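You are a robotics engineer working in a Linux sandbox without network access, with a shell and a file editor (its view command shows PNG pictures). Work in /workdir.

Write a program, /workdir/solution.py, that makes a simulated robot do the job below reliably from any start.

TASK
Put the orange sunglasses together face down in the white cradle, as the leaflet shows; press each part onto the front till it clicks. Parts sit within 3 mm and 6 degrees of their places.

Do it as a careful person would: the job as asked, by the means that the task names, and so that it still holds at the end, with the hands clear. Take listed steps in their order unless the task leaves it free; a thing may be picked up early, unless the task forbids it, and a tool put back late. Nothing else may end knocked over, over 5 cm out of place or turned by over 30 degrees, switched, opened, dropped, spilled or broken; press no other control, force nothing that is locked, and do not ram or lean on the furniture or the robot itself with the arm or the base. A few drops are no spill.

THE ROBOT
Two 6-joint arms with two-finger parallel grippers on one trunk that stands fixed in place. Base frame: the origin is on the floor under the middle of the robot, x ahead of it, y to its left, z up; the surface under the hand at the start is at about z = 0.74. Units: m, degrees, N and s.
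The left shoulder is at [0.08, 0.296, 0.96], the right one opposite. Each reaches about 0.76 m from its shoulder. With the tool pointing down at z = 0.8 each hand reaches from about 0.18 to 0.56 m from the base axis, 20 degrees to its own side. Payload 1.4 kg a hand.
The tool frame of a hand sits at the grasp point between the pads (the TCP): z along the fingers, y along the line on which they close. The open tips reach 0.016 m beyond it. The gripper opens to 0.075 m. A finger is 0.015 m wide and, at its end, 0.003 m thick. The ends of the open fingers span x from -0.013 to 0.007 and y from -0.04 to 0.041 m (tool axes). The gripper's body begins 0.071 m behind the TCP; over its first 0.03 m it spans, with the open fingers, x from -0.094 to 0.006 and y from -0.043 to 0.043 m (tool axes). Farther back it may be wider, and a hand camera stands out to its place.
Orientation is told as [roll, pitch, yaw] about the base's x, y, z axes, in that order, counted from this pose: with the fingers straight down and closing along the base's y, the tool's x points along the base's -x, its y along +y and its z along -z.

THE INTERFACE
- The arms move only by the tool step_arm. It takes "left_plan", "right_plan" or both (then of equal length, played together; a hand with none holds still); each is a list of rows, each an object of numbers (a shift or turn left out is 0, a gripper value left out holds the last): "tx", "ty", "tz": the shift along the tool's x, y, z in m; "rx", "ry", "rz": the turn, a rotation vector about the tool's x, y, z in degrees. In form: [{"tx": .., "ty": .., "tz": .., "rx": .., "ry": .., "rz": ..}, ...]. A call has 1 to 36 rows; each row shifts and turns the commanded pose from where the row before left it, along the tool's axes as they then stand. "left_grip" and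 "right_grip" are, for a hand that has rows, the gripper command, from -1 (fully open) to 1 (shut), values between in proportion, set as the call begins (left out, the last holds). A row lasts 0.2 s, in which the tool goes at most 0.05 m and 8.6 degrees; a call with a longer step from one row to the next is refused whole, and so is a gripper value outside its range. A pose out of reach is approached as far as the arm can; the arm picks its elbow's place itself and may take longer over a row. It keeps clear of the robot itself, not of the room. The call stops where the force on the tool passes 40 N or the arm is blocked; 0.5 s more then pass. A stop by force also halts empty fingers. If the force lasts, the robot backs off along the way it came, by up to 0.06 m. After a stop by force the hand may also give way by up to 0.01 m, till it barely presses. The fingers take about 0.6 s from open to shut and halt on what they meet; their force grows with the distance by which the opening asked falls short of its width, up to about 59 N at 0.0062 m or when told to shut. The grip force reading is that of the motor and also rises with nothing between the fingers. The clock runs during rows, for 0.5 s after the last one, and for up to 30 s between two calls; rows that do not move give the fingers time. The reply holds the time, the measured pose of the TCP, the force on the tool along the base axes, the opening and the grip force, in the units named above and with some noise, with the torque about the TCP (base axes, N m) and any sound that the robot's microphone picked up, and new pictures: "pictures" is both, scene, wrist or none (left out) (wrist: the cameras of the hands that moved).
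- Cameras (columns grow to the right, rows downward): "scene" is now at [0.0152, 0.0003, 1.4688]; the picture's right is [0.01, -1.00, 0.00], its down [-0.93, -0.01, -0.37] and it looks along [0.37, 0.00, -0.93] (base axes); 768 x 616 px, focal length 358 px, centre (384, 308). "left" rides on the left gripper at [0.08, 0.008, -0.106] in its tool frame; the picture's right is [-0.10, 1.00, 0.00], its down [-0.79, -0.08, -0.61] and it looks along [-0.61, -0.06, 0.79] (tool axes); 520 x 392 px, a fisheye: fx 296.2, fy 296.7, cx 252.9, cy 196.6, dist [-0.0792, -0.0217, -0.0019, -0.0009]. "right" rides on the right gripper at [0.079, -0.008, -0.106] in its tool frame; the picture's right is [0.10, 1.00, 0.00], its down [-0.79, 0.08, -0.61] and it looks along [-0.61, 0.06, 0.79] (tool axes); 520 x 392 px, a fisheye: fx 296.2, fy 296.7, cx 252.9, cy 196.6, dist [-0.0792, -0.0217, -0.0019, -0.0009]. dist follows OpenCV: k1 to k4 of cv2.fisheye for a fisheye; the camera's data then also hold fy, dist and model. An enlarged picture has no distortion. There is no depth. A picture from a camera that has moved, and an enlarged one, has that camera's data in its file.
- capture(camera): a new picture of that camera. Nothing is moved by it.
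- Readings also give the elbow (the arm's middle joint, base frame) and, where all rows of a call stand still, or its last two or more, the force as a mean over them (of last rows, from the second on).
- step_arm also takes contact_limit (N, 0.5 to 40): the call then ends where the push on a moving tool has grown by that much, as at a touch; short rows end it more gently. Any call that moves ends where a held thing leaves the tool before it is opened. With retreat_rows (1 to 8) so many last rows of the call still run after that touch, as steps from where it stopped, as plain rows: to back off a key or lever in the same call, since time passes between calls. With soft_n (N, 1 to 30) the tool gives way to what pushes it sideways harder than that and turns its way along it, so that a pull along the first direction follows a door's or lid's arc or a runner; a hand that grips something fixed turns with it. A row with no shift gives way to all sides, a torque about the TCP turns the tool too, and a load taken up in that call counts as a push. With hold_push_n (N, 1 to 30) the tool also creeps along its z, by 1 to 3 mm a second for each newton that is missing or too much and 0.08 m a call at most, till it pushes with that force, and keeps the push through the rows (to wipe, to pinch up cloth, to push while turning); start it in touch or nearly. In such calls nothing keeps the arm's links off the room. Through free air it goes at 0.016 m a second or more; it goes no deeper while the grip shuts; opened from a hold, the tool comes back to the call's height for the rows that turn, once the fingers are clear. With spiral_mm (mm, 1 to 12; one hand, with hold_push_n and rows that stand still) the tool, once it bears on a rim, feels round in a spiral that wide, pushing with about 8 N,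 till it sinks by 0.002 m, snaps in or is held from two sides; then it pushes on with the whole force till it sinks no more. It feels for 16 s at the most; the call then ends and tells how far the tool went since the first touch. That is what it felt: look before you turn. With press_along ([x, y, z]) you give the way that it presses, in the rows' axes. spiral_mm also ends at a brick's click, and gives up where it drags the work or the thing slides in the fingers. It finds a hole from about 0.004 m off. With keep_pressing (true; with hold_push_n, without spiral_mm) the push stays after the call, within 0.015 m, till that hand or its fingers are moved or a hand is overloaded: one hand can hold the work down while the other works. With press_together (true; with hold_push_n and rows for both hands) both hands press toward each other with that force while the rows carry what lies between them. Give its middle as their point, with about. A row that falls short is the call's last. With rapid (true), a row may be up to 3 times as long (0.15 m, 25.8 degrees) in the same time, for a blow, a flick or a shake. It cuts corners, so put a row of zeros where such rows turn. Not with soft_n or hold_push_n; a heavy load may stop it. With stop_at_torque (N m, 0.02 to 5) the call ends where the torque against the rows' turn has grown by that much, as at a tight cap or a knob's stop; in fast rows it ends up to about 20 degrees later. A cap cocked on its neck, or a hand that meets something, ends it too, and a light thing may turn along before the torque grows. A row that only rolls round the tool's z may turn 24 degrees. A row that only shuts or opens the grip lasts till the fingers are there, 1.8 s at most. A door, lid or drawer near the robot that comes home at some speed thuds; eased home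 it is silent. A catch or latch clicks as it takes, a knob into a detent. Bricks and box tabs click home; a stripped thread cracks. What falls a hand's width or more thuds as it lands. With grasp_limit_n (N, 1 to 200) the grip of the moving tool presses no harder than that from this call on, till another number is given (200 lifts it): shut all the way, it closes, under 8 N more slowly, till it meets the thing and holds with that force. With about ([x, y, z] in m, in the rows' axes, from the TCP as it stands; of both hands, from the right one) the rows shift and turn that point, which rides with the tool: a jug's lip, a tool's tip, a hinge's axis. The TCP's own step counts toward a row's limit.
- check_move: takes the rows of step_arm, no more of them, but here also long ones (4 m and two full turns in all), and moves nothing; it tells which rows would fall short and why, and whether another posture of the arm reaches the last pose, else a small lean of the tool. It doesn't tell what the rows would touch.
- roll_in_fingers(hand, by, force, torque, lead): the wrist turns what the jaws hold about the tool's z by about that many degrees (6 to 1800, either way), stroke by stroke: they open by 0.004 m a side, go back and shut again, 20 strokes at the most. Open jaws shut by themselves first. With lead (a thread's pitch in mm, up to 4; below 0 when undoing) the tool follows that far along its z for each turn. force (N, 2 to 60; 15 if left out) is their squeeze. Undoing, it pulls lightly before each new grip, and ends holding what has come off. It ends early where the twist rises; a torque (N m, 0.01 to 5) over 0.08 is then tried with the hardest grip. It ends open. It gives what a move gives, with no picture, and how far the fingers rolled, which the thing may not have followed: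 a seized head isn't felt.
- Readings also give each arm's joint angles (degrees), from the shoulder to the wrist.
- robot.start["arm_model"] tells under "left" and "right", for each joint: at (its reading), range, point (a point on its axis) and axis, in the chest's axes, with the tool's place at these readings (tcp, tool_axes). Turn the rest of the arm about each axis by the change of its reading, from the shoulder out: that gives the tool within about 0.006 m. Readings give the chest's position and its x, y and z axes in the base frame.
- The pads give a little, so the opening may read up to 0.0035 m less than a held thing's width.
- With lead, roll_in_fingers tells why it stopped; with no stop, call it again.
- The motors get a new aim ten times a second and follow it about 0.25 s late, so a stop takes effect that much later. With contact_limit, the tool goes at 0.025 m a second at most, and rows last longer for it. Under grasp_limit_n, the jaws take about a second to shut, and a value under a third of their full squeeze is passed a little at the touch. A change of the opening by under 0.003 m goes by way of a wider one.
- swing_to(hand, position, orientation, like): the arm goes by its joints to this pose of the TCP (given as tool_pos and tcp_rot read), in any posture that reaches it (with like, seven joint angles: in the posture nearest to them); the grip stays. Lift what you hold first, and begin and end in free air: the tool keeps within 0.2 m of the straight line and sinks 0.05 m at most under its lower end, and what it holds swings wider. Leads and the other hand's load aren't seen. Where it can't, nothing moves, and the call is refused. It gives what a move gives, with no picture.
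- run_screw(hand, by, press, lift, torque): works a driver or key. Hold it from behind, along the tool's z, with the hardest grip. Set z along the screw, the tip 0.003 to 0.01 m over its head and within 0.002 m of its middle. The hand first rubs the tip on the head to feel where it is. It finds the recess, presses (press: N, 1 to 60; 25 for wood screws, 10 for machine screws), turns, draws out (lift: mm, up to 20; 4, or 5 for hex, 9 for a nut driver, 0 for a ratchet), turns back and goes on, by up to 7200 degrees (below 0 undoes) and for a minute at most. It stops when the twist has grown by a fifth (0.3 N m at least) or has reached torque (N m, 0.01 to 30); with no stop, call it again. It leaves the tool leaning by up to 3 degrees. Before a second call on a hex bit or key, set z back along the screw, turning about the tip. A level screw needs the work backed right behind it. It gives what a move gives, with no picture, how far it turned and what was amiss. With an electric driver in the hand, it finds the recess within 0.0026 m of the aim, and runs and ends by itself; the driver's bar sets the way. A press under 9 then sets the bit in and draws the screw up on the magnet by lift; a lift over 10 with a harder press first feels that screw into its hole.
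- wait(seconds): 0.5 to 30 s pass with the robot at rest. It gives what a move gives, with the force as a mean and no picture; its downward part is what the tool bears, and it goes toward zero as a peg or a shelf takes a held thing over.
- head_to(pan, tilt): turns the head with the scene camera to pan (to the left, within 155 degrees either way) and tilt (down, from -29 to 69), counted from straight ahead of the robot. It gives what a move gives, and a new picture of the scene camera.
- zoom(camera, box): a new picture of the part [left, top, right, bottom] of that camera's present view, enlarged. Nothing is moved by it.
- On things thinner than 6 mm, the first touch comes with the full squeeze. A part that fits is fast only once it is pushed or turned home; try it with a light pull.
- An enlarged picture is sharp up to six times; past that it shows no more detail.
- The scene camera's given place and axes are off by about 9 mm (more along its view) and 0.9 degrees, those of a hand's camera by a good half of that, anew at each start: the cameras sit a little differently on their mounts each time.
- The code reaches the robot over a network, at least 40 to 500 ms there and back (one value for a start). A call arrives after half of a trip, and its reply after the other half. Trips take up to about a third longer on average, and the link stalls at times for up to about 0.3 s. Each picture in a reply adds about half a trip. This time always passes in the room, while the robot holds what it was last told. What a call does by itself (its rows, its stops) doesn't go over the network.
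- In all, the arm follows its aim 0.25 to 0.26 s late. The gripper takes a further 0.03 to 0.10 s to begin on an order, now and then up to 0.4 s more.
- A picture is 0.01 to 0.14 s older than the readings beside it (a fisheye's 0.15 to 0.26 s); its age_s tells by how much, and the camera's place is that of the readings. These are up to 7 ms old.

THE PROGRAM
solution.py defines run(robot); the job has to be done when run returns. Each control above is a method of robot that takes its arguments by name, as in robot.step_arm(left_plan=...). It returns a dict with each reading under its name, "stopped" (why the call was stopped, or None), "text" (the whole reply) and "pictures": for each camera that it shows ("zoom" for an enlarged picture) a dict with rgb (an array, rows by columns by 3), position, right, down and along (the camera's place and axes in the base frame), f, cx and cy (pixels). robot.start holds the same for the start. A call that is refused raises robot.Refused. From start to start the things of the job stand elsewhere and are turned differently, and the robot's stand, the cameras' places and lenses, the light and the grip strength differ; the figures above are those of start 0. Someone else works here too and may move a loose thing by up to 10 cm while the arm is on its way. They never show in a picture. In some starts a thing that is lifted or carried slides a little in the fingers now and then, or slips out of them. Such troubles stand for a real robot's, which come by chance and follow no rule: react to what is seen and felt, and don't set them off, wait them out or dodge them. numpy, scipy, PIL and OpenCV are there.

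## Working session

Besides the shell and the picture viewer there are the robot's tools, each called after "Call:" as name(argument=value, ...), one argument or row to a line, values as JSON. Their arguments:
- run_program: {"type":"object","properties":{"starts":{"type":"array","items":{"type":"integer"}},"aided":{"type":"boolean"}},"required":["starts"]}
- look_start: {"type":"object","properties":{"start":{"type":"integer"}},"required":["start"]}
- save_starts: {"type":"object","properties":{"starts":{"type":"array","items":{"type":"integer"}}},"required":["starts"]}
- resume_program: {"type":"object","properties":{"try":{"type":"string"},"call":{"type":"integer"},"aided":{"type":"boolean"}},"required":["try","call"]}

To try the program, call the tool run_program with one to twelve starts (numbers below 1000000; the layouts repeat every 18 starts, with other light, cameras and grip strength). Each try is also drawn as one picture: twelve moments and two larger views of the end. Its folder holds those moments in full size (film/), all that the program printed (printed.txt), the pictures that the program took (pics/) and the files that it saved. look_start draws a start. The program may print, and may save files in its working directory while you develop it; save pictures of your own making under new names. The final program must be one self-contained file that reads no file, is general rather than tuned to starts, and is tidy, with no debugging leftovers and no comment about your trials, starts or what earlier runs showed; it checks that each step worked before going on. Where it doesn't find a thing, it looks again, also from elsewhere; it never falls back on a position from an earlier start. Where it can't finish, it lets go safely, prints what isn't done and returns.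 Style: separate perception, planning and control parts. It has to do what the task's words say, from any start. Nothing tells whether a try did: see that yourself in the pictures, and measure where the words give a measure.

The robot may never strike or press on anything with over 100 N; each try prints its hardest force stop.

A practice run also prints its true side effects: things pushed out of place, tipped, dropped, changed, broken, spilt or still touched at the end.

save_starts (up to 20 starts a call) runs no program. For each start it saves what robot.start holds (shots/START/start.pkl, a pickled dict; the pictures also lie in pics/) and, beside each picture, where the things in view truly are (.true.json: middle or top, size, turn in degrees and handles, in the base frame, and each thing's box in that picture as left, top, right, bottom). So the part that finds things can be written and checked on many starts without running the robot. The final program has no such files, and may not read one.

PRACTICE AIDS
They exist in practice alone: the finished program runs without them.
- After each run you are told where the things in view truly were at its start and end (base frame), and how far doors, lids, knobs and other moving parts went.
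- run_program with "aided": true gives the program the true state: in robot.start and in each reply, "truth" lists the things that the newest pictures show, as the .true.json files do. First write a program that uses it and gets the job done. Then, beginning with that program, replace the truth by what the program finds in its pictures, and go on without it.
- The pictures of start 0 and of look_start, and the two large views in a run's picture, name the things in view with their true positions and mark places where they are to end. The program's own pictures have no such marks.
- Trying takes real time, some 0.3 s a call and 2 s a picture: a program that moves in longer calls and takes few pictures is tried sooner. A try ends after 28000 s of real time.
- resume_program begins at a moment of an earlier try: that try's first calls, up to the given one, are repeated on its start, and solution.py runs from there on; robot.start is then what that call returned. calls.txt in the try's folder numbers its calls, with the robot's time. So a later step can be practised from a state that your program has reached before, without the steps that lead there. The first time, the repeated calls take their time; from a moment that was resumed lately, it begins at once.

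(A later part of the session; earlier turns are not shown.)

```bash
cd /workdir; cat src/20_track.py src/30_scene.py
```

```text
# ======================================================================================
# Perception: pictures, and fitting a shape to them
# ======================================================================================

GREY = 130.0  # pictures are balanced so that the table has this level in each colour


def creaminess(red, green, blue):
    warmth = cv2.GaussianBlur((red - blue) / (red + blue + 10), (0, 0), 1.3)
    return 8 * np.minimum(warmth, 0.1) - 2.5 * np.maximum(warmth - 0.2, 0)


def greenness(red, green, _):
    """Levels off early, and bridges thin highlights, so that a lens's dull edge counts as lens."""
    return cv2.morphologyEx(3.5 * np.clip((green - red) / (green + red + 20), -0.03, 0.12), cv2.MORPH_CLOSE, disc(2))


def disc(radius):
    return cv2.getStructuringElement(cv2.MORPH_ELLIPSE, (2 * int(radius) + 1,) * 2)


def widened(mask, pixels):
    return cv2.dilate(mask, disc(pixels))


TONES = {  # each is high on a thing of that colour and low around it
    "orange": lambda r, g, b: np.maximum((r - b) / (r + b + 20), 0),
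    "green": greenness,
    "black": lambda r, g, b: -0.5 * np.log(r + g + b + 25),
    "white": lambda r, g, b: 0.8 * np.log(g + 2 * b + 40),
    "cream": creaminess,
}
EDGE_WEIGHT = 0.3  # neighbouring edge points err together, so each counts for less than one
SWELL = 0.00015


def balanced(rgb, gains):
    """A picture times gains. What was too bright for the camera has lost its colour, and is taken for cream."""
    glare = np.clip((rgb[..., 1:2] - 222.0) / 24, 0, 1)
    rgb = rgb * np.asarray(gains)
    return np.float32(rgb + glare * np.maximum(rgb[..., 2:] * [1.12, 1.08, 1] - rgb, 0))


class View:
    """A picture with its camera's data."""

    def __init__(self, picture, balance=None):
        self.rgb = np.float32(picture["rgb"]) if balance is None else balanced(picture["rgb"], balance)
        self.size = self.rgb.shape[1::-1]
        axes = np.array([picture["right"], picture["down"], picture["along"]]).T
        self.camera = pose(Rotation.from_matrix(axes).as_matrix(), picture["position"])
        self.focal = picture["f"]
        self.scale = np.array([picture["f"], picture.get("fy", picture["f"])])
        self.fisheye = picture.get("dist") if picture.get("model") == "fisheye" else None
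        self.centre = np.array([picture["cx"], picture["cy"]]) - (0.5 if self.fisheye is None else 0.78)
        self._tones = {}

    def tone(self, name):
        if name not in self._tones:
            smooth = cv2.GaussianBlur(self.rgb, (0, 0), 0.7)
            self._tones[name] = TONES[name](*cv2.split(smooth)).astype(np.float32)
        return self._tones[name]

    def project(self, points):
        """Pixels of points that are given in the camera's frame."""
        if self.fisheye is None:
            return self.centre + self.scale * points[..., :2] / np.maximum(points[..., 2:], 0.005)
        radius = np.linalg.norm(points[..., :2], axis=-1, keepdims=True)
        angle = np.minimum(np.arctan2(radius, points[..., 2:]), 1.3)
        bent = angle * np.polyval(np.r_[self.fisheye[::-1], 1], angle ** 2)
        return self.centre + self.scale * points[..., :2] * bent / np.maximum(radius, 1e-9)

    def project_edges(self, points, normals):
        """Pixels of contour points, and the directions across the contour there."""
        pixels = self.project(points)
        along = unit(self.project(points + 1e-4 * np.cross(normals, unit(points))) - pixels)
        across = along[:, ::-1] * [1, -1]
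        outward = self.project(points + 1e-4 * normals) - pixels
        return pixels, across * np.sign(np.sum(across * outward, 1))[:, None]

    def ray(self, pixel):
        """The direction, in the camera's frame, in which a pixel looks."""
        flat = (np.asarray(pixel, float) - self.centre) / self.scale
        if self.fisheye is None:
            return unit(np.r_[flat, 1.0])
        angles = np.linspace(0, 1.3, 131)
        bent = angles * np.polyval(np.r_[self.fisheye[::-1], 1], angles ** 2)
        angle = np.interp(np.linalg.norm(flat), bent, angles)
        return np.r_[unit(flat) * np.sin(angle), np.cos(angle)]

    def on_plane(self, pixels, height):
        """Where the rays through pixels meet a level plane, in the base frame."""
        rays = np.array([self.ray(pixel) for pixel in np.reshape(pixels, (-1, 2))]) @ self.camera[:3, :3].T
        return self.camera[:3, 3] + rays * (height - self.camera[2, 3]) / np.minimum(rays[:, 2:], -0.05)

    def box_around(self, points, margin, least):
        """A square part of the picture that holds points of the camera's frame."""
        pixels = np.clip(self.project(points), 0, self.size)
        low, high = pixels.min(0), pixels.max(0)
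        half = max((high - low).max() / 2 + margin * self.focal / np.linalg.norm(points.mean(0)), least / 2)
        half = min(half, min(self.size) / 2)
        middle = np.clip((low + high) / 2, half, np.array(self.size) - half)
        return [float(value) for value in np.r_[middle - half, middle + half]]

    def balance(self):
        """The gains that would turn the table in this picture grey."""
        grid = np.stack(np.meshgrid(np.linspace(0.3, 0.55, 25), np.linspace(-0.3, 0.3, 60), TABLE_Z), -1)
        pixels = self.project(apply(inverse(self.camera), grid.reshape(-1, 3)))
        colours = self.lookup(cv2.blur(self.rgb, (3, 3)), pixels[self.contains(pixels, 20)])
        light = colours.sum(1)
        plain = colours[np.abs(light / np.median(light) - 1) < 0.15]
        return GREY * 3 / np.median(light) / np.median(plain / plain.mean(1, keepdims=True), 0)

    def contains(self, pixels, margin=0):
        return np.all((pixels >= margin) & (pixels <= np.array(self.size) - 1 - margin), axis=-1)

    def lookup(self, image, pixels):
        column, row = np.clip(np.round(pixels), 0, np.array(self.size) - 1).astype(int).T
        return image[row, column]


def profiles(image, pixels, across, reach):
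    """The image along short lines that cross a contour from within."""
    steps = np.arange(-reach, reach + 1, dtype=np.float32)[None, :, None]
    total = 0
    for side in (-1.2, 0.0, 1.2):
        grid = ((pixels + side * across[:, ::-1] * [1, -1])[:, None] + steps * across[:, None]).astype(np.float32)
        total = total + cv2.remap(image, grid, None, cv2.INTER_LINEAR, borderMode=cv2.BORDER_REPLICATE)
    return total / 3


def find_edges(view, tone, pixels, across, reach):
    """How far outward of each contour point the picture's edge lies, and how strong it is."""
    line = profiles(view.tone(tone), pixels, across, reach + 2)
    drop = line[:, :-2] - line[:, 2:]
    steps = np.arange(-reach, reach + 1)
    peaks = np.where((drop[:, 1:-1] >= drop[:, :-2]) & (drop[:, 1:-1] >= drop[:, 2:]), drop[:, 1:-1], 0)
    best = np.argmax(peaks * np.exp(-0.5 * (steps / reach) ** 2), 1)
    strength = np.maximum(peaks[np.arange(len(best)), best], 0)
    offset = steps[best].astype(float)
    colours = profiles(view.rgb, pixels + across * offset[:, None], across, 3)
    contrast = colours[:, :2].mean(1) - colours[:, -2:].mean(1)
    slope = np.maximum(np.einsum("nsc,nc->ns", colours[:, :-1] - colours[:, 1:], contrast), 0) ** 2
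    offset += slope @ np.arange(-2.5, 3) / np.maximum(slope.sum(1), 1e-6)
    return offset, strength


class Fit:
    """A shape's pose in a camera's frame, with how well the pictures bear it out."""

    def __init__(self, place, support=0.0, count=0, information=np.zeros((6, 6))):
        self.place, self.support, self.count, self.information = place, support, count, information


def match_contour(shape, view, place, hidden, reach, swell):
    """Edge offsets (pixels), their weights, and their derivatives by the shape's motion and swelling."""
    chosen = shape.contour(view, place, hidden)
    if len(chosen) == 0:
        return np.zeros(0), np.zeros(0), np.zeros((0, 7))
    points, normals = shape.contour_points(place, chosen)
    points = points + swell * normals
    pixels, across = view.project_edges(points, normals)
    offset, strength = find_edges(view, shape.tone, pixels, across, reach)
    gain = np.sum((view.project(points + 1e-4 * normals) - pixels) * across, 1) / 1e-4
    local = normals @ place[:3, :3]
    slopes = np.c_[local, np.cross(shape.points[chosen], local), np.ones(len(chosen))] * gain[:, None]
    return offset, np.clip(strength / 0.12, 0, 1) * (strength > 0.025), slopes


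def refine(sights, place, prior, slack, reaches=(8, 5, 3, 3, 2)):
    """Moves a thing till its contour lies on the edges in pictures that were taken from one spot.

    Each sight is a shape, a view and a mask of what is hidden in it. The pose is drawn toward
    prior within slack: three lengths and three angles (radians) in the thing's frame. Blur and
    glare make things look a little fatter or leaner, so each sight may also swell.
    """
    pull = np.diag(np.r_[slack, [SWELL] * len(sights)] ** -2.0)
    swells = np.zeros(len(sights))
    for reach in reaches:
        matches = [match_contour(shape, view, place, hidden, reach, swell)
                   for (shape, view, hidden), swell in zip(sights, swells)]
        offset, trust, slopes = (np.concatenate(column) for column in zip(*matches))
        owners = np.repeat(np.eye(len(sights)), [len(match[0]) for match in matches], 0)
        slopes = np.c_[slopes[:, :6], slopes[:, 6:] * owners]
        drift, step = np.r_[to_twist(inverse(place) @ prior), -swells], np.zeros(len(pull))
        for width in (reach, reach / 2, reach / 3, reach / 4):
            weight = EDGE_WEIGHT * trust / (1 + ((offset - slopes @ step) / width) ** 2) ** 2 / max(1, reach / 3)
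            information = slopes.T @ (slopes * weight[:, None])
            step = np.linalg.solve(information + pull, slopes.T @ (weight * offset) + pull @ drift)
        place = place @ from_twist(step[:6])
        swells = np.clip(swells + step[6:], -3 * SWELL, 3 * SWELL)
    agreeing = (np.abs(offset - slopes @ step) < 1.3) & (trust > 0)
    fit = Fit(place, agreeing.sum() / max(len(offset), 1), int(agreeing.sum()), information[:6, :6])
    note(None, fit, swells)
    return fit


def turned_about_middle(shape, yaw):
    return shift(*shape.middle) @ turn("z", yaw) @ shift(*-shape.middle)


def search(shape, view, place, span, yaws=(0,), hidden=None, keep=1):
    """The best poses when the shape slides over the picture by up to span pixels and turns."""
    shrink = max(1.0, span / 30)
    tone = view.tone(shape.tone)
    tone = cv2.resize(cv2.GaussianBlur(tone, (0, 0), 0.6 * shrink), None, fx=1 / shrink, fy=1 / shrink,
                      interpolation=cv2.INTER_AREA)
    slope = np.dstack(np.gradient(tone)[::-1])
    slope /= np.linalg.norm(slope, axis=2, keepdims=True) + 0.04
    cells = int(np.ceil(span / shrink))
    slope = np.pad(slope, ((cells + 1, cells + 1), (cells + 1, cells + 1), (0, 0)))
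    found = []
    for yaw in yaws:
        turned = place @ turned_about_middle(shape, yaw)
        chosen = shape.contour(view, turned, hidden)
        chosen = chosen[::max(1, len(chosen) // 120)]
        if len(chosen) < 8:
            continue
        pixels, across = view.project_edges(*shape.contour_points(turned, chosen))
        corners = np.round((pixels + 0.5) / shrink + 0.5).astype(int)
        score = -sum(slope[row:row + 2 * cells + 1, column:column + 2 * cells + 1] @ normal
                     for (column, row), normal in zip(corners, across.astype(np.float32))) / len(chosen)
        moved = (np.array(np.unravel_index(np.argmax(score), score.shape))[::-1] - cells) * shrink
        middle = apply(turned, shape.middle)
        swing = np.cross(unit(middle), view.ray(view.project(middle) + moved))
        found.append((score.max(), from_twist(np.r_[0, 0, 0, swing]) @ turned))
    return [candidate for _, candidate in sorted(found, key=lambda item: -item[0])[:keep]]


def acquire(sights, place, span, yaws, slack, keep=3, level=False):
    """The best fit within span (metres) of a pose, at any of these turns about its z.

    A level thing is sought in the pose's own plane, another at the pose's distance.
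    """
    shape, view, hidden = sights[0]
    middle = apply(place, shape.middle)
    fits = []
    for candidate in search(shape, view, place, span * view.focal / np.linalg.norm(middle), yaws, hidden, keep):
        moved = apply(candidate, shape.middle)
        if level:
            moved *= (middle @ place[:3, 2]) / (moved @ place[:3, 2])
        turned = place @ turn("z", yaw_of(inverse(place) @ candidate) * (len(yaws) > 1))
        prior = shift(*moved) @ pose(turned[:3, :3]) @ shift(*-shape.middle)
        fits.append(refine(sights, prior, prior, slack, (16, 12, 8, 5, 3, 3, 2)))
    return max(fits, key=lambda fit: fit.support * fit.count, default=Fit(place))


def lay_over(shape, view, hidden, place, span, yaws):
    """The pose, in the same plane, at which a shape's silhouette covers most of its colour and least else."""
    def halved(image):
        return cv2.resize(np.float32(image), None, fx=0.5, fy=0.5, interpolation=cv2.INTER_AREA)

    reach = int(span * view.focal / np.linalg.norm(apply(place, shape.middle)) / 2)
    worth = np.clip(view.tone(shape.tone) / 0.2, 0, 2) - 1
    worth = np.pad(halved(worth if hidden is None else worth * (hidden == 0)), reach)
    best, record = place, 0.0
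    for yaw in yaws:
        turned = place @ turn("z", yaw)
        mask = halved(shape.draw(view, turned))
        left, top, width, height = cv2.boundingRect(np.uint8(mask > 0))
        if width:
            scores = cv2.matchTemplate(worth[top:top + height + 2 * reach, left:left + width + 2 * reach],
                                       mask[top:top + height, left:left + width], cv2.TM_CCORR)
            _, score, _, corner = cv2.minMaxLoc(scores)
            middle = apply(turned, shape.middle)
            ray = view.ray(view.project(middle) + 2 * (np.array(corner) - reach))
            if score > record:
                best, record = shift(*ray * (middle @ place[:3, 2]) / (ray @ place[:3, 2]) - middle) @ turned, score
    return best


def acquire_thin(sights, place, span, yaws, slack):
    """As acquire, for a standing thing whose long sides would fit anywhere along it."""
    if span < 0.01:
        return refine(sights, place, place, slack, (48, 32, 16, 8, 5, 3, 3, 2))
    place = lay_over(*sights[0], lay_over(*sights[0], place, span, yaws), 0.006, range(-8, 9, 2))
    return refine(sights, place, place, slack, (24, 16, 8, 5, 3, 3, 2))


def acquire_part(kind, sights, place, span, yaws, slack, level=False):
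    """As acquire; but if a wide search finds only a poor fit, the part is tried tilted every way."""
    if kind is TEMPLE:
        return acquire_thin(sights, place, span, yaws, slack)
    best = acquire(sights, place, span, yaws, slack, level=level)
    if kind.tilt and span > 0.01 and 0.15 < best.support < 0.8:
        middle, needed = shift(*kind.shape.middle), max(0.62, best.support + 0.12)
        slack = np.r_[slack[:2], slack[2] * kind.tilt / 5, [np.radians(kind.tilt)] * 2, slack[5]]
        for axis, side in product("xy", SIDES):
            tilted = place @ middle @ turn(axis, side * kind.tilt) @ inverse(middle)
            fit = acquire(sights, tilted, span, yaws, slack, keep=2)
            if fit.support > needed and np.linalg.norm((fit.place - place)[:3, 3]) < span + 0.035:
                best, needed = fit, fit.support
    return best

# ======================================================================================
# Perception: finding the things with the scene camera
# ======================================================================================

WORK_AREA = np.array([[0.08, -0.62], [0.85, 0.58]])
HEAD_POSES = [(0, 57), (22, 55), (-22, 55), (0, 45), (0, 67)]  # pan and tilt
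CELL = 0.004


def without_big_blobs(mask):
    """What is left of a mask once its broad patches are cut out; it parts small things from big neighbours."""
    filled = np.zeros(mask.shape, np.uint8)
    outlines = cv2.findContours(np.uint8(mask), cv2.RETR_EXTERNAL, cv2.CHAIN_APPROX_SIMPLE)[0]
    cv2.drawContours(filled, outlines, -1, 1, -1)
    broad = widened(1 - widened(1 - filled, 7), 8)
    return mask & (broad == 0)


def colour_masks(view):
    """Masks of each tone, from strict to lenient."""
    red, green, blue = cv2.split(cv2.GaussianBlur(view.rgb, (0, 0), 0.6) / np.float32(GREY))
    light = (red + green + blue) / 3
    around = cv2.medianBlur(np.clip(light * 100, 1, 255).astype(np.uint8), 61) / 100
    warmth = (red - blue) / (red + blue + 0.1)
    verdure = (green - red) / (green + red + 0.1)
    smooth = cv2.GaussianBlur(light, (0, 0), 1.2)
    flat = np.hypot(*np.gradient(smooth)) < 0.02 * around
    plain = np.maximum(np.abs(cv2.blur(warmth, (5, 5))), np.abs(cv2.blur(verdure, (5, 5)))) < 0.06
    white = [(light > level * around) & (warmth < 0.15) for level in (1.2, 1.12, 1.06)]
    return {"bare": flat & plain & (np.abs(smooth - around) < 0.12 * around) & (around > 0.55),
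            "orange": [warmth > level for level in (0.5, 0.35, 0.2, 0.1)],
            "green": [verdure > level for level in (0.25, 0.12)],
            "black": [(light < level * around) & (verdure < 0.12) & (warmth < 0.2) for level in (0.45, 0.65)],
            "white": white,
            "cream": [without_big_blobs(mask) for mask in white],
            "paper": [(light > 0.9) & (warmth < 0.15) & (cv2.GaussianBlur(warmth, (0, 0), 1.5) > level)
                      for level in (0.025, 0.015, 0.035)]}


def hulls(mask, least_area):
    outlines = cv2.findContours(mask.astype(np.uint8), cv2.RETR_EXTERNAL, cv2.CHAIN_APPROX_SIMPLE)[0]
    found = [cv2.convexHull(outline) for outline in outlines]
    return sorted((hull for hull in found if cv2.contourArea(hull) >= least_area), key=cv2.contourArea)[::-1]


def extent(points):
    """The middle, the length and width, and the heading of the least rectangle round points."""
    middle, size, heading = cv2.minAreaRect(np.float32(points[:, :2] / MM))
    return np.array(middle) * MM, np.sort(size)[::-1] * MM, heading + 90 * (size[1] > size[0])


def in_work_area(point):
    return bool(np.all((point[:2] > WORK_AREA[0]) & (point[:2] < WORK_AREA[1])))


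def find_leaflet(view, masks):
    """The pose of the leaflet's foot, with y pointing behind it, and its outline in the picture."""
    for mask in masks["paper"]:
        for hull in hulls(cv2.morphologyEx(mask.astype(np.uint8), cv2.MORPH_OPEN, np.ones((5, 5))), 4000):
            corners = view.on_plane(cv2.approxPolyDP(hull, 0.03 * cv2.arcLength(hull, True), True), TABLE_Z)
            near = corners[np.argsort(corners[:, 0])[:2]]
            left, right = near[np.argsort(-near[:, 1])]
            if abs(np.linalg.norm(right - left) - LEAFLET_WIDTH) < 0.04 and in_work_area((left + right) / 2):
                heading = np.degrees(np.arctan2(*(right - left)[1::-1]))
                return shift(*(left + right) / 2) @ turn("z", heading), hull
    return None, None


def leaflet_points(foot):
    across, up = np.meshgrid(np.linspace(-0.5, 0.5, 22), np.linspace(0, 1, 15))
    points = np.stack([across * LEAFLET_WIDTH, up * LEAFLET_DEPTH / 2, up * LEAFLET_HEIGHT], -1)
    return apply(foot, points.reshape(-1, 3))


def size_seen(view, kind, place, height):
    """The length and width of a thing's outline when that is cast on a level plane."""
    pixels = view.project(apply(inverse(view.camera) @ place, kind.shape.points[::4]))
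    return extent(view.on_plane(cv2.convexHull(np.float32(pixels)), height))[1]


def bare_share(masks, hull, margin=22):
    """How much bare table there is round an outline."""
    left, top, width, height = cv2.boundingRect(hull)
    return masks["bare"][max(0, top - margin):top + height + margin, max(0, left - margin):left + width + margin].mean()


def candidates(view, masks, kind, height):
    """Level poses at which a blob has about this kind's colour and size, the likeliest first."""
    middle_z = height + kind.shape.middle[2]
    rated = []
    for mask in masks[kind.shape.tone]:
        for hull in hulls(mask, 8):
            middle, size, heading = extent(view.on_plane(hull, middle_z))
            place = shift(*middle, middle_z) @ turn("z", heading) @ shift(*-kind.shape.middle)
            if in_work_area(middle):
                misfit = min(np.abs(np.log((size + 0.012) / (size_seen(view, kind, option, middle_z) + 0.01))) @ [1.5, 1]
                             for option in (place, place @ turned_about_middle(kind.shape, 90)))
                if misfit < 0.9:
                    rated.append((misfit + 2 * max(0.0, 0.4 - bare_share(masks, hull)), place))
    return [place for _, place in sorted(rated, key=lambda item: item[0])]


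def has_colour(view, shape, place):
    """Whether a shape's silhouette is as orange or as black as it should be, which wood and shadows are not."""
    inside = shape.draw(view, place)
    if shape.tone == "orange":
        return np.median(view.tone("orange")[inside > 0]) > 0.27
    ring = widened(inside, view.focal / 70) > widened(inside, view.focal / 300)
    return shape.tone != "black" or np.median(view.rgb[inside > 0]) < 0.65 * np.median(view.rgb[ring])


def room_in(bare):
    """For each cell of a chart, how far the nearest one is that isn't bare."""
    return CELL * cv2.distanceTransform(np.pad(bare, 1), cv2.DIST_L2, 5)[1:-1, 1:-1]


def middle_of(kind, place):
    return apply(place, kind.shape.middle)


class Scene:
    """What the head's camera sees of the table."""

    def __init__(self, robot):
        self.robot = robot
        self.view = self.balance = self.masks = self.leaflet = self.leaflet_outline = None

    def look(self, pan, tilt):
        picture = self.robot.head_to(pan=pan, tilt=tilt)["pictures"]["scene"]
        self.balance = View(picture).balance()
        self.view = View(picture, self.balance)
        self.masks = colour_masks(self.view)
        leaflet, self.leaflet_outline = find_leaflet(self.view, self.masks)
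        self.leaflet = self.leaflet if leaflet is None else leaflet

    def printed(self, point):
        """Whether what seems to be at a point is a picture on the leaflet."""
        if self.leaflet_outline is None:
            return False
        pixel = self.view.project(apply(inverse(self.view.camera), point))
        _, behind, above = apply(inverse(self.leaflet), point)
        return (cv2.pointPolygonTest(self.leaflet_outline, tuple(map(float, pixel)), False) > 0
                and behind > above * LEAFLET_DEPTH / 2 / LEAFLET_HEIGHT - 0.01)

    def shows(self, kind, place):
        """Whether the picture has a kind's colour where such a thing is thought to be."""
        pixels = self.view.project(apply(inverse(self.view.camera) @ place, kind.shape.points))
        return self.view.lookup(widened(np.uint8(self.masks[kind.shape.tone][-1]), 3), pixels).mean() > 0.8

    def chart(self, height):
        """A grid of points at a height, and for each whether bare table is seen in its direction."""
        grid = np.stack(np.meshgrid(np.arange(0.1, 0.75, CELL), np.arange(-0.5, 0.5, CELL), height), -1)[:, :, 0]
        pixels = self.view.project(apply(inverse(self.view.camera), grid.reshape(-1, 3)))
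        bare = self.view.lookup(self.masks["bare"], pixels) & self.view.contains(pixels, 4)
        return grid, np.uint8(bare).reshape(grid.shape[:2])

    def behind(self, kind, place, points, margin):
        """For each point, whether it is seen within so many pixels of a part."""
        to_camera = inverse(self.view.camera)
        itself = widened(kind.shape.draw(self.view, to_camera @ place), margin)
        return self.view.lookup(itself, self.view.project(apply(to_camera, points))) > 0

    def free_spots(self, radius, count=10):
        """Points on the table, well spread, with nothing but bare table within a radius."""
        grid, bare = self.chart(TABLE_Z)
        spots = []
        for point in sorted(grid[room_in(bare) > radius], key=lambda point: np.hypot(point[0] - 0.36, 0.5 * point[1])):
            if len(spots) < count and all(np.linalg.norm(point - spot) > 0.06 for spot in spots):
                spots.append(point)
        return spots

    def clutter(self, kind, place):
        """Points on the tops of the low things that stand round a part."""
        grid, bare = self.chart(CRADLE.rests[0])
        points = grid[widened(bare, 2) == 0]
        points = points[np.linalg.norm(points - place[:3, 3], axis=1) < 0.16]
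        return points[~self.behind(kind, place, points, 9)]

    def room_round(self, kind, place, moves):
        """How far the bare table would reach round a part after each of these moves."""
        grid, bare = self.chart(TABLE_Z)
        room = room_in(bare | self.behind(kind, place, grid.reshape(-1, 3), 6).reshape(bare.shape))
        cells = np.round((middle_of(kind, place) + moves - grid[0, 0]) / CELL).astype(int)
        return room[np.clip(cells[..., 1], 0, room.shape[0] - 1), np.clip(cells[..., 0], 0, room.shape[1] - 1)]

    def enlarge(self, points, margin):
        box = self.view.box_around(apply(inverse(self.view.camera), points), margin, 104)
        return View(self.robot.zoom(camera="scene", box=box)["pictures"]["zoom"], self.balance)

    def at_height(self, kind, place, height):
        """Where a thing that was seen at a pose would be if it rested at another height."""
        sight = middle_of(kind, place) - self.view.camera[:3, 3]
        return shift(*sight * (height - place[2, 3]) / sight[2]) @ place

    def in_line(self, point, others):
        """Whether any of the others is seen in nearly the same direction as a point."""
        camera = self.view.camera[:3, 3]
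        return any(np.linalg.norm(np.cross(unit(point - camera), other - camera)) < 0.02 for other in others)

    def confirm(self, kind, guess):
        """The pose of a thing near a guess, by an enlarged picture, or None."""
        view = self.enlarge(apply(guess, kind.shape.points), 0.03)
        fit = acquire_part(kind, [(kind.shape, view, None)], inverse(view.camera) @ guess, 0.025,
                           np.arange(0, kind.period, 7.5), (0.03, 0.03, 0.02, 0.015, 0.015, 0.3))
        least = 0.45 if kind is BAR else 0.6  # its shadow looks like a part of it
        if fit.support < least or not has_colour(view, kind.shape, fit.place):
            return None
        seen = view.camera @ fit.place
        if is_tilted(seen):
            height = np.mean(kind.rests)
        else:
            height = min(kind.rests, key=lambda rest: abs(rest - seen[2, 3]) + 0.008 * (rest != kind.rests[0]))
            seen = levelled(seen)
        middle = view.on_plane(view.project(middle_of(kind, fit.place)), height + kind.shape.middle[2])[0]
        return pose(seen[:3, :3], middle) @ shift(*-kind.shape.middle)

    def find(self, kind, count=1, ignore=lambda point: False, spare_tries=4):
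        """The poses of up to so many things of a kind."""
        found, tried = [], []
        for guess in candidates(self.view, self.masks, kind, kind.rests[0]):
            middle = middle_of(kind, guess)
            if len(found) == count or len(tried) >= count + spare_tries:
                break
            if self.printed(middle) or ignore(middle) or self.in_line(middle, tried):
                continue
            tried.append(middle)
            place = self.confirm(kind, guess)
            if place is not None:
                middle = middle_of(kind, place)
                if not ignore(middle) and not self.in_line(middle, [middle_of(kind, other) for other in found]):
                    found.append(place)
        return found


class Overview(Scene):
    """What the camera of a raised hand sees of the table."""

    def __init__(self, eye, leaflet):
        super().__init__(eye.robot)
        self.eye, self.leaflet = eye, leaflet
        self.view = self.placed(eye.capture())
        self.masks = colour_masks(self.view)
        if leaflet is not None:
            pixels = self.view.project(apply(inverse(eye.camera), leaflet_points(leaflet)))
            self.leaflet_outline = cv2.convexHull(np.float32(pixels))

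    def placed(self, view):
        view.camera = self.eye.camera
        return view

    def enlarge(self, points, margin):
        return self.placed(self.eye.enlarge(points, margin))
```

```bash
cd /workdir; cat src/35_eye.py src/40_chain.py src/50_hand.py
```

```text
# ======================================================================================
# Perception: measuring with a hand's camera
# ======================================================================================

LEAST_FIELD = 0.075  # a closer look would show the shapes' flaws rather than more detail
FLAT = (0.002, 0.002, 1e-4, 1e-3, 1e-3, 0.03)  # the slack of a thing that can only slide on a plane


def find_shoulder(view, place):
    """How far below its supposed place a temple ends: the grey tang breaks the orange along its near edge."""
    heights = np.arange(0.035, -0.025, -0.0002)
    near = np.sign(inverse(place)[1, 3]) * 0.005
    line = np.c_[np.zeros_like(heights), np.full_like(heights, near), heights]
    tone = view.lookup(view.tone("orange"), view.project(apply(place, line)))
    ends = heights[tone < 0.55 * np.median(tone[:80])]
    return -ends[0] if len(ends) else 0.0


class Work:
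    """The cradle and what has been put together in it so far."""

    def __init__(self, cradle):
        self.cradle = cradle
        self.play = np.eye(4)  # how the front lies in the cradle
        self.done = []  # the steps whose parts are in

    def place_of(self, step):
        return self.cradle @ self.play @ step.seat

    def holds(self, point):
        """Whether a point lies over the cradle."""
        return bool(np.all(np.abs(apply(inverse(self.cradle), point)[:2]) < [0.088, 0.046]))

    def offset(self):
        """How far the ends of the front are from the middle of their play."""
        ends = np.outer(SIDES, [0.06, 0, 0])
        return np.abs(apply(self.play, ends) - ends).max()

    def sights(self, view, place, hidden):
        """Sights of the cradle, the front and its lenses, for the cradle at a pose in the camera's frame."""
        def covering(shapes, mask):
            drawn = np.zeros_like(mask)
            for shape, seat in shapes:
                shape.draw(view, place @ seat, drawn)
            return mask | widened(drawn, view.focal / 150)

        if not self.done:
            return [(CRADLE.shape, view, hidden)]
        glazed = [np.sign(step.seat[0, 3]) for step in self.done if step.kind is LENS]
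        front = front_shape([side for side in SIDES if side not in glazed], WALL_Z + 0.5, self.play)
        hidden = covering([(step.kind.shape, self.play @ step.seat) for step in self.done
                           if step.kind not in (FRONT, LENS)], hidden)
        walls = (CRADLE.shape, view, front.draw(view, place, hidden.copy()))
        if not glazed:
            return [walls, (front, view, hidden)]
        lenses, sockets = glazing_shape(glazed, self.play), Shape(socket_prisms(self.play), "orange", spacing=20)
        return [walls, (front, view, covering([(lenses, np.eye(4))], hidden)),
                (lenses, view, covering([(sockets, np.eye(4))], hidden))]


class Eye:
    """The camera of a hand."""

    def __init__(self, robot, hand):
        self.robot, self.hand = robot, hand
        self.optics = View(robot.start["pictures"][hand.side])
        self.given_mount = inverse(hand.read_tool) @ self.optics.camera
        self.mount = self.given_mount
        self.balance = None

    def capture(self):
        return View(self.robot.capture(camera=self.hand.side)["pictures"][self.hand.side], self.balance)

    def enlarge(self, points, margin):
        """An enlarged picture of points that are given in the base frame."""
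        points = apply(inverse(self.camera), points)
        least = LEAST_FIELD * self.optics.focal / np.linalg.norm(points.mean(0))
        box = self.optics.box_around(points, margin, max(least, 80))
        return View(self.robot.zoom(camera=self.hand.side, box=box)["pictures"]["zoom"], self.balance)

    def balance_colours(self):
        self.balance = self.capture().balance()

    @property
    def camera(self):
        return self.hand.tool @ self.mount

    def covered(self, view, load=None):
        """A mask of what the gripper hides, and the load in it."""
        tool = inverse(self.mount)
        mask = finger_shape(self.hand.opening + 0.0005, whole=True).draw(view, tool)
        if load:
            load.kind.whole.draw(view, tool @ load.place, mask)
        return widened(mask, 2 + view.focal / 200)

    def finger_sight(self):
        """An enlarged picture of the fingertips as they stand, with their roots masked."""
        given = inverse(self.given_mount)
        tips = np.array([[0.007, -0.042, 0.016], [0.007, 0.042, 0.016], [0.007, 0.0, -0.024]])
        box = self.optics.box_around(apply(given, tips), 0.012, 80)
        view = View(self.robot.zoom(camera=self.hand.side, box=box)["pictures"]["zoom"])
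        roots = np.zeros(view.size[::-1], np.uint8)
        roots[int(view.project(apply(given, tips[2]))[1]):] = 1
        return finger_shape(self.hand.opening), view, roots

    def calibrate(self, sights, least):
        """Finds how the camera sits on the hand from sights of the fingers; tells whether it did."""
        given = inverse(self.given_mount)
        slack = (0.004,) * 3 + (0.006,) * 3
        first = acquire(sights[:1], given, 0.016, (0,), slack)
        fit = refine(sights, first.place, given, slack, (14, 10, 8, 5, 3, 3, 2))
        note('calib', round(fit.support, 2), tw(given @ inverse(fit.place)))
        if fit.support > least:
            self.mount = inverse(fit.place)
        return fit.support > least

    def learn(self, fit, cradle):
        """Corrects the arm's model by a fit of the cradle."""
        seen = self.camera @ fit.place
        axes = np.kron(np.eye(2), seen[:3, :3])
        spread = np.array([0.003, 0.003, 0.002, 0.005, 0.005, 0.01])
        doubt = np.linalg.inv(fit.information / 10 + np.eye(6)) + np.diag(spread ** 2)
        self.hand.chain.learn(self.hand.angles, seen, cradle, axes @ doubt @ axes.T)

    def locate(self, kind, expected, cradle, span, yaws=(0,)):
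        """The pose of a part within span of where it is expected, or None. A big one's size tells its height."""
        points = apply(expected, kind.shape.points)
        view = self.enlarge(points, span + 0.008)
        hidden = self.covered(view)
        if kind is TEMPLE or points[:, 2].max() < cradle[2, 3]:  # of the same colour, or in the way
            other = FRONT.shape if kind is TEMPLE else cradle_top()
            hidden |= widened(other.draw(view, inverse(self.camera) @ cradle), view.focal / 100)
        if kind is TEMPLE:
            slack = (0.02, 0.02, 0.004 if span > 0.005 else 0.001, 0.01, 0.03, 0.05 if span > 0.01 else 0.02)
        else:
            tilt = max(0.01, np.radians(kind.tilt / 3) * is_tilted(expected))
            slack = (0.02, 0.02, 0.0003 if kind is PAD else 0.004, tilt, tilt, 0.3)
        fit = acquire_part(kind, [(kind.shape, view, hidden)], inverse(self.camera) @ expected, span, yaws, slack, True)
        note('locate', round(fit.support, 2), fit.count, pw(self.camera @ fit.place))
        least = (0.55 if span > 0.01 else 0.45) * kind.vividness
        return self.camera @ fit.place if fit.support > least and fit.count > 40 else None

    def fit_work(self, view, work, hidden, span, tilt):
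        """The fit of the cradle with what is in it or, if that has moved, of its walls alone; or None.

        It corrects the arm's model, too.
        """
        expected = inverse(self.camera) @ work.cradle
        slack = (0.02, 0.02, 0.003 + span / 4, tilt, tilt, 0.2)
        yaws = (0,) if span < 0.02 else (-8, -4, 0, 4, 8)
        best = Fit(expected)
        for count in (3, 1) if work.done else (1,):
            if best.support < 0.7:
                sights = work.sights(view, expected, hidden)[:count]
                rough = acquire(sights[1:] + sights[:1], expected, span, yaws, slack, len(yaws) // 2 + 1).place
                fit = refine(work.sights(view, rough, hidden)[:count], rough, expected, slack, (4, 3, 2, 2))
                best = fit if fit.support > best.support and fit.count > 80 else best
        note(None, self, (round(best.support, 2), tw(inverse(expected) @ best.place)))
        if best.support < 0.55:
            return None
        self.learn(best, work.cradle)
        return best

    def locate_work(self, work, span=0.012, tilt=0.015):
        """The pose of the front, or of its place in the empty cradle, as this hand sees it; or None."""
        view = self.capture()
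        hidden = self.covered(view, self.hand.load)
        fit = self.fit_work(view, work, hidden, span, tilt)
        if fit is None or not work.done:
            return fit and self.camera @ fit.place
        sights = work.sights(view, fit.place, hidden)
        walls = refine(sights[:1], fit.place, fit.place, (0.002, 0.002, 0.001, 0.005, 0.005, 0.03), (4, 3, 2))
        front = refine(sights[1:], walls.place, walls.place, FLAT, (6, 4, 3, 2))
        if front.support < 0.5:
            front = acquire(sights[1:], walls.place, 0.02, (-8, -4, 0, 4, 8), FLAT, level=True)
        note(None, self, (*self.swells, round(walls.support, 2), round(front.support, 2)))
        if front.support < 0.5:
            return None
        place = front.place @ work.play
        work.play = levelled(inverse(walls.place) @ place)
        return self.camera @ place

    def inspect_front(self, work):
        """The fits, in the cradle's frame, of the front if it lies flat and if it may lean; or None."""
        view = self.enlarge(apply(work.cradle, CRADLE.shape.points), 0.008)
        hidden = self.covered(view)
        cradle = self.fit_work(view, work, hidden, 0.012, 0.02)
        if cradle is None:
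            return None
        sights = [(front_shape(above=WALL_Z + 0.5), view, hidden)]
        flat = acquire(sights, cradle.place, 0.008, (0,), FLAT, level=True)
        leaning = refine(sights, flat.place, flat.place, (0.003, 0.003, 0.003, 0.1, 0.1, 0.05))
        for fit in (flat, leaning):
            fit.place = inverse(cradle.place) @ fit.place
        return flat, leaning

    def apart(self, kind, first, second):
        """How far apart two poses of a thing, given in the tool's frame, look across the line of sight."""
        first, second = (apply(inverse(self.mount) @ place, kind.shape.points) for place in (first, second))
        return np.linalg.norm(unit(second) * np.linalg.norm(first, axis=1)[:, None] - first, axis=1).mean()

    def measure_load(self, load, slide, swivel):
        """The fit, in the tool's frame, of the part in the fingers, which may have moved by about so much."""
        shape = load.kind.shape
        view = self.enlarge(apply(self.hand.tool @ load.place, shape.points[shape.points[:, 2] < 0.06]), 0.012)
        sights, expected = [(shape, view, self.covered(view))], inverse(self.mount) @ load.place
        if load.kind is TEMPLE:
            expected = expected @ shift(z=-find_shoulder(view, expected))
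        fit = refine(sights, expected, expected, load.slack(slide, swivel), (12, 8, 5, 3, 3, 2))
        for span, slack in ((0.008, load.slack(slide, swivel)), (0.015, load.slack([0.005] * 3, 0.2))):
            if fit.support < 0.7:
                moved = acquire(sights, expected, span, (0,), slack, keep=1)
                fit = moved if moved.support > fit.support + 0.15 else fit
        fit.place = self.mount @ fit.place
        return fit

# ======================================================================================
# Planning: the arm's kinematics
# ======================================================================================

JOINTS = [0, 1, 3, 4, 5, 6]  # the third of the seven readings is a dummy
JOINT_MARGIN, LEAST_ELBOW_BEND, EASY_ELBOW_BEND = 3.0, 22.0, 58.0
FARTHEST = 0.76
FIRST_DOUBT = np.diag(np.r_[np.radians([1, 1, 1.5, 3, 3, 3]), 0.015, 0.015] ** 2)


class Chain:
    """Forward and inverse kinematics of one arm, for many postures at a time.

    Its errors are what the hand camera has shown so far: an offset of each joint (radians)
    and a level shift between the arm and the scene camera (metres).
    """

    def __init__(self, start, side):
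        model = start["arm_model"][side]
        chest = pose(np.array(start["chest axes"]).T, start["chest position"])
        self.zero = np.array(model["at"])[JOINTS]
        self.limits = np.array(model["range"])[JOINTS].T + [[JOINT_MARGIN], [-JOINT_MARGIN]]
        self.limits[0, 2] = LEAST_ELBOW_BEND
        self.points = apply(chest, np.array(model["point"])[JOINTS])
        self.axes = unit(np.array(model["axis"])[JOINTS] @ chest[:3, :3].T)
        tool = chest @ pose(np.array(model["tool_axes"]).T, model["tcp"])
        self.tool = pose(Rotation.from_matrix(tool[:3, :3]).as_matrix(), tool[:3, 3])
        self.errors = np.zeros(8)
        self.doubt = FIRST_DOUBT

    def forward(self, angles, as_read=False):
        """Tool poses, and their twists per radian of each joint, for rows of joint angles."""
        angles = np.atleast_2d(angles)
        errors = self.errors * (not as_read)
        link = np.tile(shift(*errors[6:]), (len(angles), 1, 1))
        axes, points = [], []
        for axis, point, change in zip(self.axes, self.points, (np.radians(angles - self.zero) + errors[:6]).T):
            axes.append(link[:, :3, :3] @ axis)
            points.append(link[:, :3, :3] @ point + link[:, :3, 3])
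            joint = np.tile(np.eye(4), (len(angles), 1, 1))
            joint[:, :3, :3] = Rotation.from_rotvec(change[:, None] * axis).as_matrix()
            joint[:, :3, 3] = point - joint[:, :3, :3] @ point
            link = link @ joint
        tools = link @ self.tool
        axes, points = np.stack(axes, 1), np.stack(points, 1)
        jacobians = np.concatenate([np.cross(axes, tools[:, None, :3, 3] - points), axes], 2)
        return tools, jacobians.transpose(0, 2, 1)

    def solve(self, goals):
        """Joint angles for tool poses, and whether each pose is reached."""
        goals = np.reshape(goals, (-1, 4, 4))
        outward = goals[:, :2, 3] - self.points[0, :2]
        bearing = np.degrees(np.arctan2(outward[:, 1], outward[:, 0]))
        heading = np.degrees(np.arctan2(-goals[:, 0, 1], goals[:, 1, 1]))
        angles = np.tile([0.0, 35, 95, 45, 90, 0], (len(goals), 1))
        angles[:, [0, 5]] = np.c_[bearing, wrap(bearing - heading)] * self.axes[0, 2]
        angles, reached = np.clip(angles, *self.limits), np.zeros(len(goals), bool)
        active = np.flatnonzero(np.linalg.norm(outward, axis=1) < FARTHEST)
        for _ in range(30):
            if len(active) == 0:
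                break
            tools, jacobians = self.forward(angles[active])
            turns = Rotation.from_matrix(goals[active, :3, :3] @ tools[:, :3, :3].transpose(0, 2, 1)).as_rotvec()
            errors = np.c_[goals[active, :3, 3] - tools[:, :3, 3], turns]
            transposed = jacobians.transpose(0, 2, 1)
            steps = np.linalg.solve(transposed @ jacobians + 2e-5 * np.eye(6), transposed @ errors[..., None])
            steps = np.degrees(steps[..., 0])
            steps *= np.minimum(1, 20 / (np.abs(steps).max(1, keepdims=True) + 1e-9))
            angles[active] = np.clip(angles[active] + steps, *self.limits)
            reached[active] = np.abs(errors).max(1) < 3e-4
            active = active[~reached[active]]
        return angles, reached

    def correction(self, angles):
        """What turns the tool's pose as read into its true pose, near this posture."""
        return self.forward(angles)[0][0] @ inverse(self.forward(angles, as_read=True)[0][0])

    def reconsider(self):
        """Lets the next sighting count for more than the earlier ones."""
        self.doubt = self.doubt + FIRST_DOUBT / 4

    def learn(self, angles, seen, known, spread):
        """Updates the errors from a thing seen at one pose that is known, within spread, at another."""
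        (tool,), (jacobian,) = self.forward(angles)
        jacobian[:3] += np.cross(jacobian[3:].T, seen[:3, 3] - tool[:3, 3]).T
        slopes = np.c_[jacobian, np.eye(6)[:, :2]]
        miss = np.r_[known[:3, 3] - seen[:3, 3], rotation_vector(known @ inverse(seen))]
        expected = slopes @ self.doubt @ slopes.T + spread
        expected += np.diag(np.maximum(miss ** 2 / 4 - np.diag(expected), 0) * 20)  # disbelieves outliers
        gain = self.doubt @ slopes.T @ np.linalg.inv(expected)
        self.errors = self.errors + gain @ miss
        self.doubt = self.doubt - gain @ slopes @ self.doubt + np.diag([0.003] * 6 + [0.001] * 2) ** 2

# ======================================================================================
# Control: one arm with its gripper
# ======================================================================================

STILL = {"tz": 0.0}
SWING = np.array([1.4, 0, 0, 0, 1.4, 1.4])  # takes up the play and friction of the joints that a lift leaves alone
TOUCH_LAG, TOUCH_FORCE = 0.002, 6.0  # a tool that trails its aim so far, or bears so much, rests on something


class Trouble(Exception):
    """A step did not work out; the job looks again and retries."""


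class Unseen(Trouble):
    """The cradle was not made out in a picture."""


class Link:
    """Passes calls on to the robot, and counts the parts that it hears click in and pop out."""

    def __init__(self, robot):
        self.robot, self.start, self.clicks, self.pops = robot, robot.start, 0, 0

    @property
    def fastened(self):
        return self.clicks - self.pops

    def __getattr__(self, name):
        def call(**arguments):
            try:
                reply = getattr(self.robot, name)(**arguments)
            except self.robot.Refused as refusal:
                raise Trouble(f"{name} was refused: {refusal}") from refusal
            heard = " ".join(line for line in reply["text"].splitlines() if line.startswith("heard"))
            self.clicks += heard.count("snap") + heard.count("click")
            self.pops += heard.count("pop")
            if 'pop' in heard: note('POP')
            return reply

        return call


def row_between(start, end):
    step = inverse(start) @ end
    return dict(zip(("tx", "ty", "tz", "rx", "ry", "rz"),
                    map(float, np.r_[step[:3, 3], np.degrees(rotation_vector(step))])))


def rows_between(start, end, step):
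    """Rows along a straight line, each at most step metres long."""
    twist = to_twist(inverse(start) @ end)
    count = int(max(np.linalg.norm(twist[:3]) / step, np.linalg.norm(twist[3:]) / (3 * step))) + 1
    places = [start @ from_twist(twist * part) for part in np.linspace(0, 1, count + 1)]
    return [row_between(a, b) for a, b in zip(places, places[1:])]


class Hand:
    """Moves one tool. Poses are true ones, as far as the chain's errors are known."""

    def __init__(self, robot, side):
        self.robot, self.side = robot, side
        self.chain = Chain(robot.start, side)
        self.reply = robot.start
        self.eye = Eye(robot, self)
        self.load = None
        self.came_by = self.angles  # the end of its last planned route
        self.bound_for = None  # after a descent, where the tool would read if nothing held it back

    def reading(self, name):
        return self.reply[f"{self.side}_{name}"]

    @property
    def angles(self):
        return np.array(self.reading("joint angles"))[JOINTS]

    @property
    def opening(self):
        return self.reading("opening")

    @property
    def read_tool(self):
        rotation = Rotation.from_euler("xyz", self.reading("tcp_rot"), degrees=True).as_matrix()
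        return pose(rotation @ np.diag([-1.0, 1.0, -1.0]), self.reading("tool_pos"))

    @property
    def tool(self):
        return self.chain.correction(self.angles) @ self.read_tool

    @property
    def tip_height(self):
        half = self.opening / 2 + 0.002
        return apply(self.tool, [[x, y, 0.016] for x in (-0.004, 0.007) for y in (-half, half)])[:, 2].min()

    @property
    def origin(self):
        """The pose, as read, from which the next rows count."""
        return self.read_tool if self.bound_for is None else self.bound_for

    @property
    def lag(self):
        return self.read_tool[2, 3] - self.origin[2, 3]

    def as_read(self, goal):
        return inverse(self.chain.correction(self.chain.solve(goal)[0])) @ goal

    def play(self, rows, opening=None, **options):
        """Runs rows; it is trouble if the robot stops them or the load gets lost."""
        if opening is not None:
            options[f"{self.side}_grip"] = float(np.clip(1 - 2 * opening / FULL_OPENING, -1, 1))
        if any(row is not STILL for row in rows):
            self.bound_for = None
        for first in range(0, len(rows), 36):
            self.reply = self.robot.step_arm(**{f"{self.side}_plan": rows[first:first + 36]}, **options)
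            if self.load and self.opening < max(self.load.width - 0.003, 0.4 * self.load.width):
                lost, self.load = self.load, None
                raise Trouble(f"the {lost.kind.name} slipped out of the fingers")
            if "out of reach" in self.reply["text"]:
                raise Trouble(f"the {self.side} hand fell short")
            if "leant on" in self.reply["text"]:
                raise Trouble(f"the {self.side} arm brushed against something")
            if self.reply["stopped"]:
                raise Trouble(f"the {self.side} hand was stopped: {self.reply['stopped']}")

    def follow(self, route, opening=None):
        """Goes through postures."""
        tools = self.chain.forward(between(route, 3.5), as_read=True)[0]
        rows = [row for a, b in zip(tools, tools[1:]) for row in rows_between(a, b, 0.045)]
        self.play(rows + [STILL] * 2, opening)
        self.came_by = route[-1]

    def glide(self, goal, step=0.008):
        """Goes along a straight line."""
        self.play(rows_between(self.origin, self.as_read(goal), step) + [STILL] * 2)

    def swoop(self, aim, run_up, way=UP, step=0.004):
        """Comes in on a pose briskly and from the same side in every joint, so that friction repeats."""
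        top = shift(*way * run_up) @ aim
        angles = self.chain.solve(top)[0]
        here, aside = self.chain.forward(np.vstack([angles, angles + SWING]), as_read=True)[0]
        start, top, end = self.origin, self.as_read(top), self.as_read(aim)
        aside = top @ inverse(here) @ aside
        out = shift(*way * max(0.0, way @ (top - start)[:3, 3])) @ start
        self.play(rows_between(start, out, 0.012) + rows_between(out, aside, 0.02) + [STILL]
                  + rows_between(aside, top, 0.02) + [STILL]
                  + rows_between(top, end, step) + [STILL] * 2)
        short = (self.read_tool - end)[2, 3]
        if short > TOUCH_LAG and self.reading("ft_force")[2] > TOUCH_FORCE:
            self.bound_for = raised(self.read_tool, -short)

    def aim_for(self, goal, gain):
        """A pose that makes up for that part of the present miss of a goal."""
        return self.tool @ from_twist(gain * to_twist(inverse(self.tool) @ goal))

    def is_at(self, goal, sideways=0.0016, in_height=0.0016):
        miss = (self.tool - goal)[:3, 3]
        return np.linalg.norm(miss[:2]) < sideways and abs(miss[2]) < in_height

    def settle(self, goal):
        """Comes down on a goal till the readings agree with it."""
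        for gain in (1.0, 1.0, 0.7, 0.6):
            self.swoop(self.aim_for(goal, gain), 0.014)
            if self.is_at(goal):
                break

    def push(self, motion):
        """Goes on by a small motion in the base frame. What holds the tool back is pressed the harder for it."""
        start = self.origin
        sent = self.chain.correction(self.angles) @ start
        end = self.as_read(motion @ sent) @ inverse(self.as_read(sent)) @ start
        self.play(rows_between(start, end, 0.0025) + [STILL] * 2)
        self.bound_for = end

    def descend(self, distance):
        self.push(shift(z=-distance))

    def land(self, gap):
        """Goes down till it rests on what is thought to lie so far below; tells whether it does."""
        for distance in [gap + 0.0035] + [0.0025] * 6:
            self.descend(distance)
            note('land', round(self.lag * 1e3, 1), self.reading('ft_force'))
            if self.lag > TOUCH_LAG:
                return True
        return False

    def drag(self, move):
        """Draws the fingertips, and what they rest on, along the table."""
        count = int(np.linalg.norm(move) / 0.012) + 1
        for _ in range(count):
            self.push(shift(*move / count - UP * np.clip(0.003 - self.lag, -0.01, 0.002)))
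            note('drag', round(self.lag * 1e3, 1), self.reading('ft_force'))
            if self.lag < TOUCH_LAG / 2:
                self.land(-0.001)

    def press(self, force, travel):
        """Presses down ever harder till something clicks, or the force or the travel is used up; tells which."""
        floor, clicks = self.read_tool[2, 3] - travel, self.robot.clicks
        while (self.robot.clicks == clicks and self.reading("ft_force")[2] < force and self.lag < force / 1200
               and self.read_tool[2, 3] > floor):
            self.descend(0.004)
            note('press', round(self.lag * 1e3, 1), self.reading('ft_force'), self.robot.clicks - clicks)
        return self.robot.clicks > clicks

    def shut(self, force):
        self.play([STILL] * 8, 0.0, grasp_limit_n=force)

    def open_to(self, opening):
        self.play([STILL] * 4, opening)

    def release(self):
        """Takes the pressure off, lets go of the load and draws back."""
        if self.lag > TOUCH_LAG:
            self.glide(self.tool)
        load, self.load = self.load, None
        self.open_to(load.width + (0.02 if load.kind is TEMPLE else 0.007))
        self.glide(self.tool @ shift(z=-load.grip.reach) if load.kind is TEMPLE else raised(self.tool, LIFT))
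```

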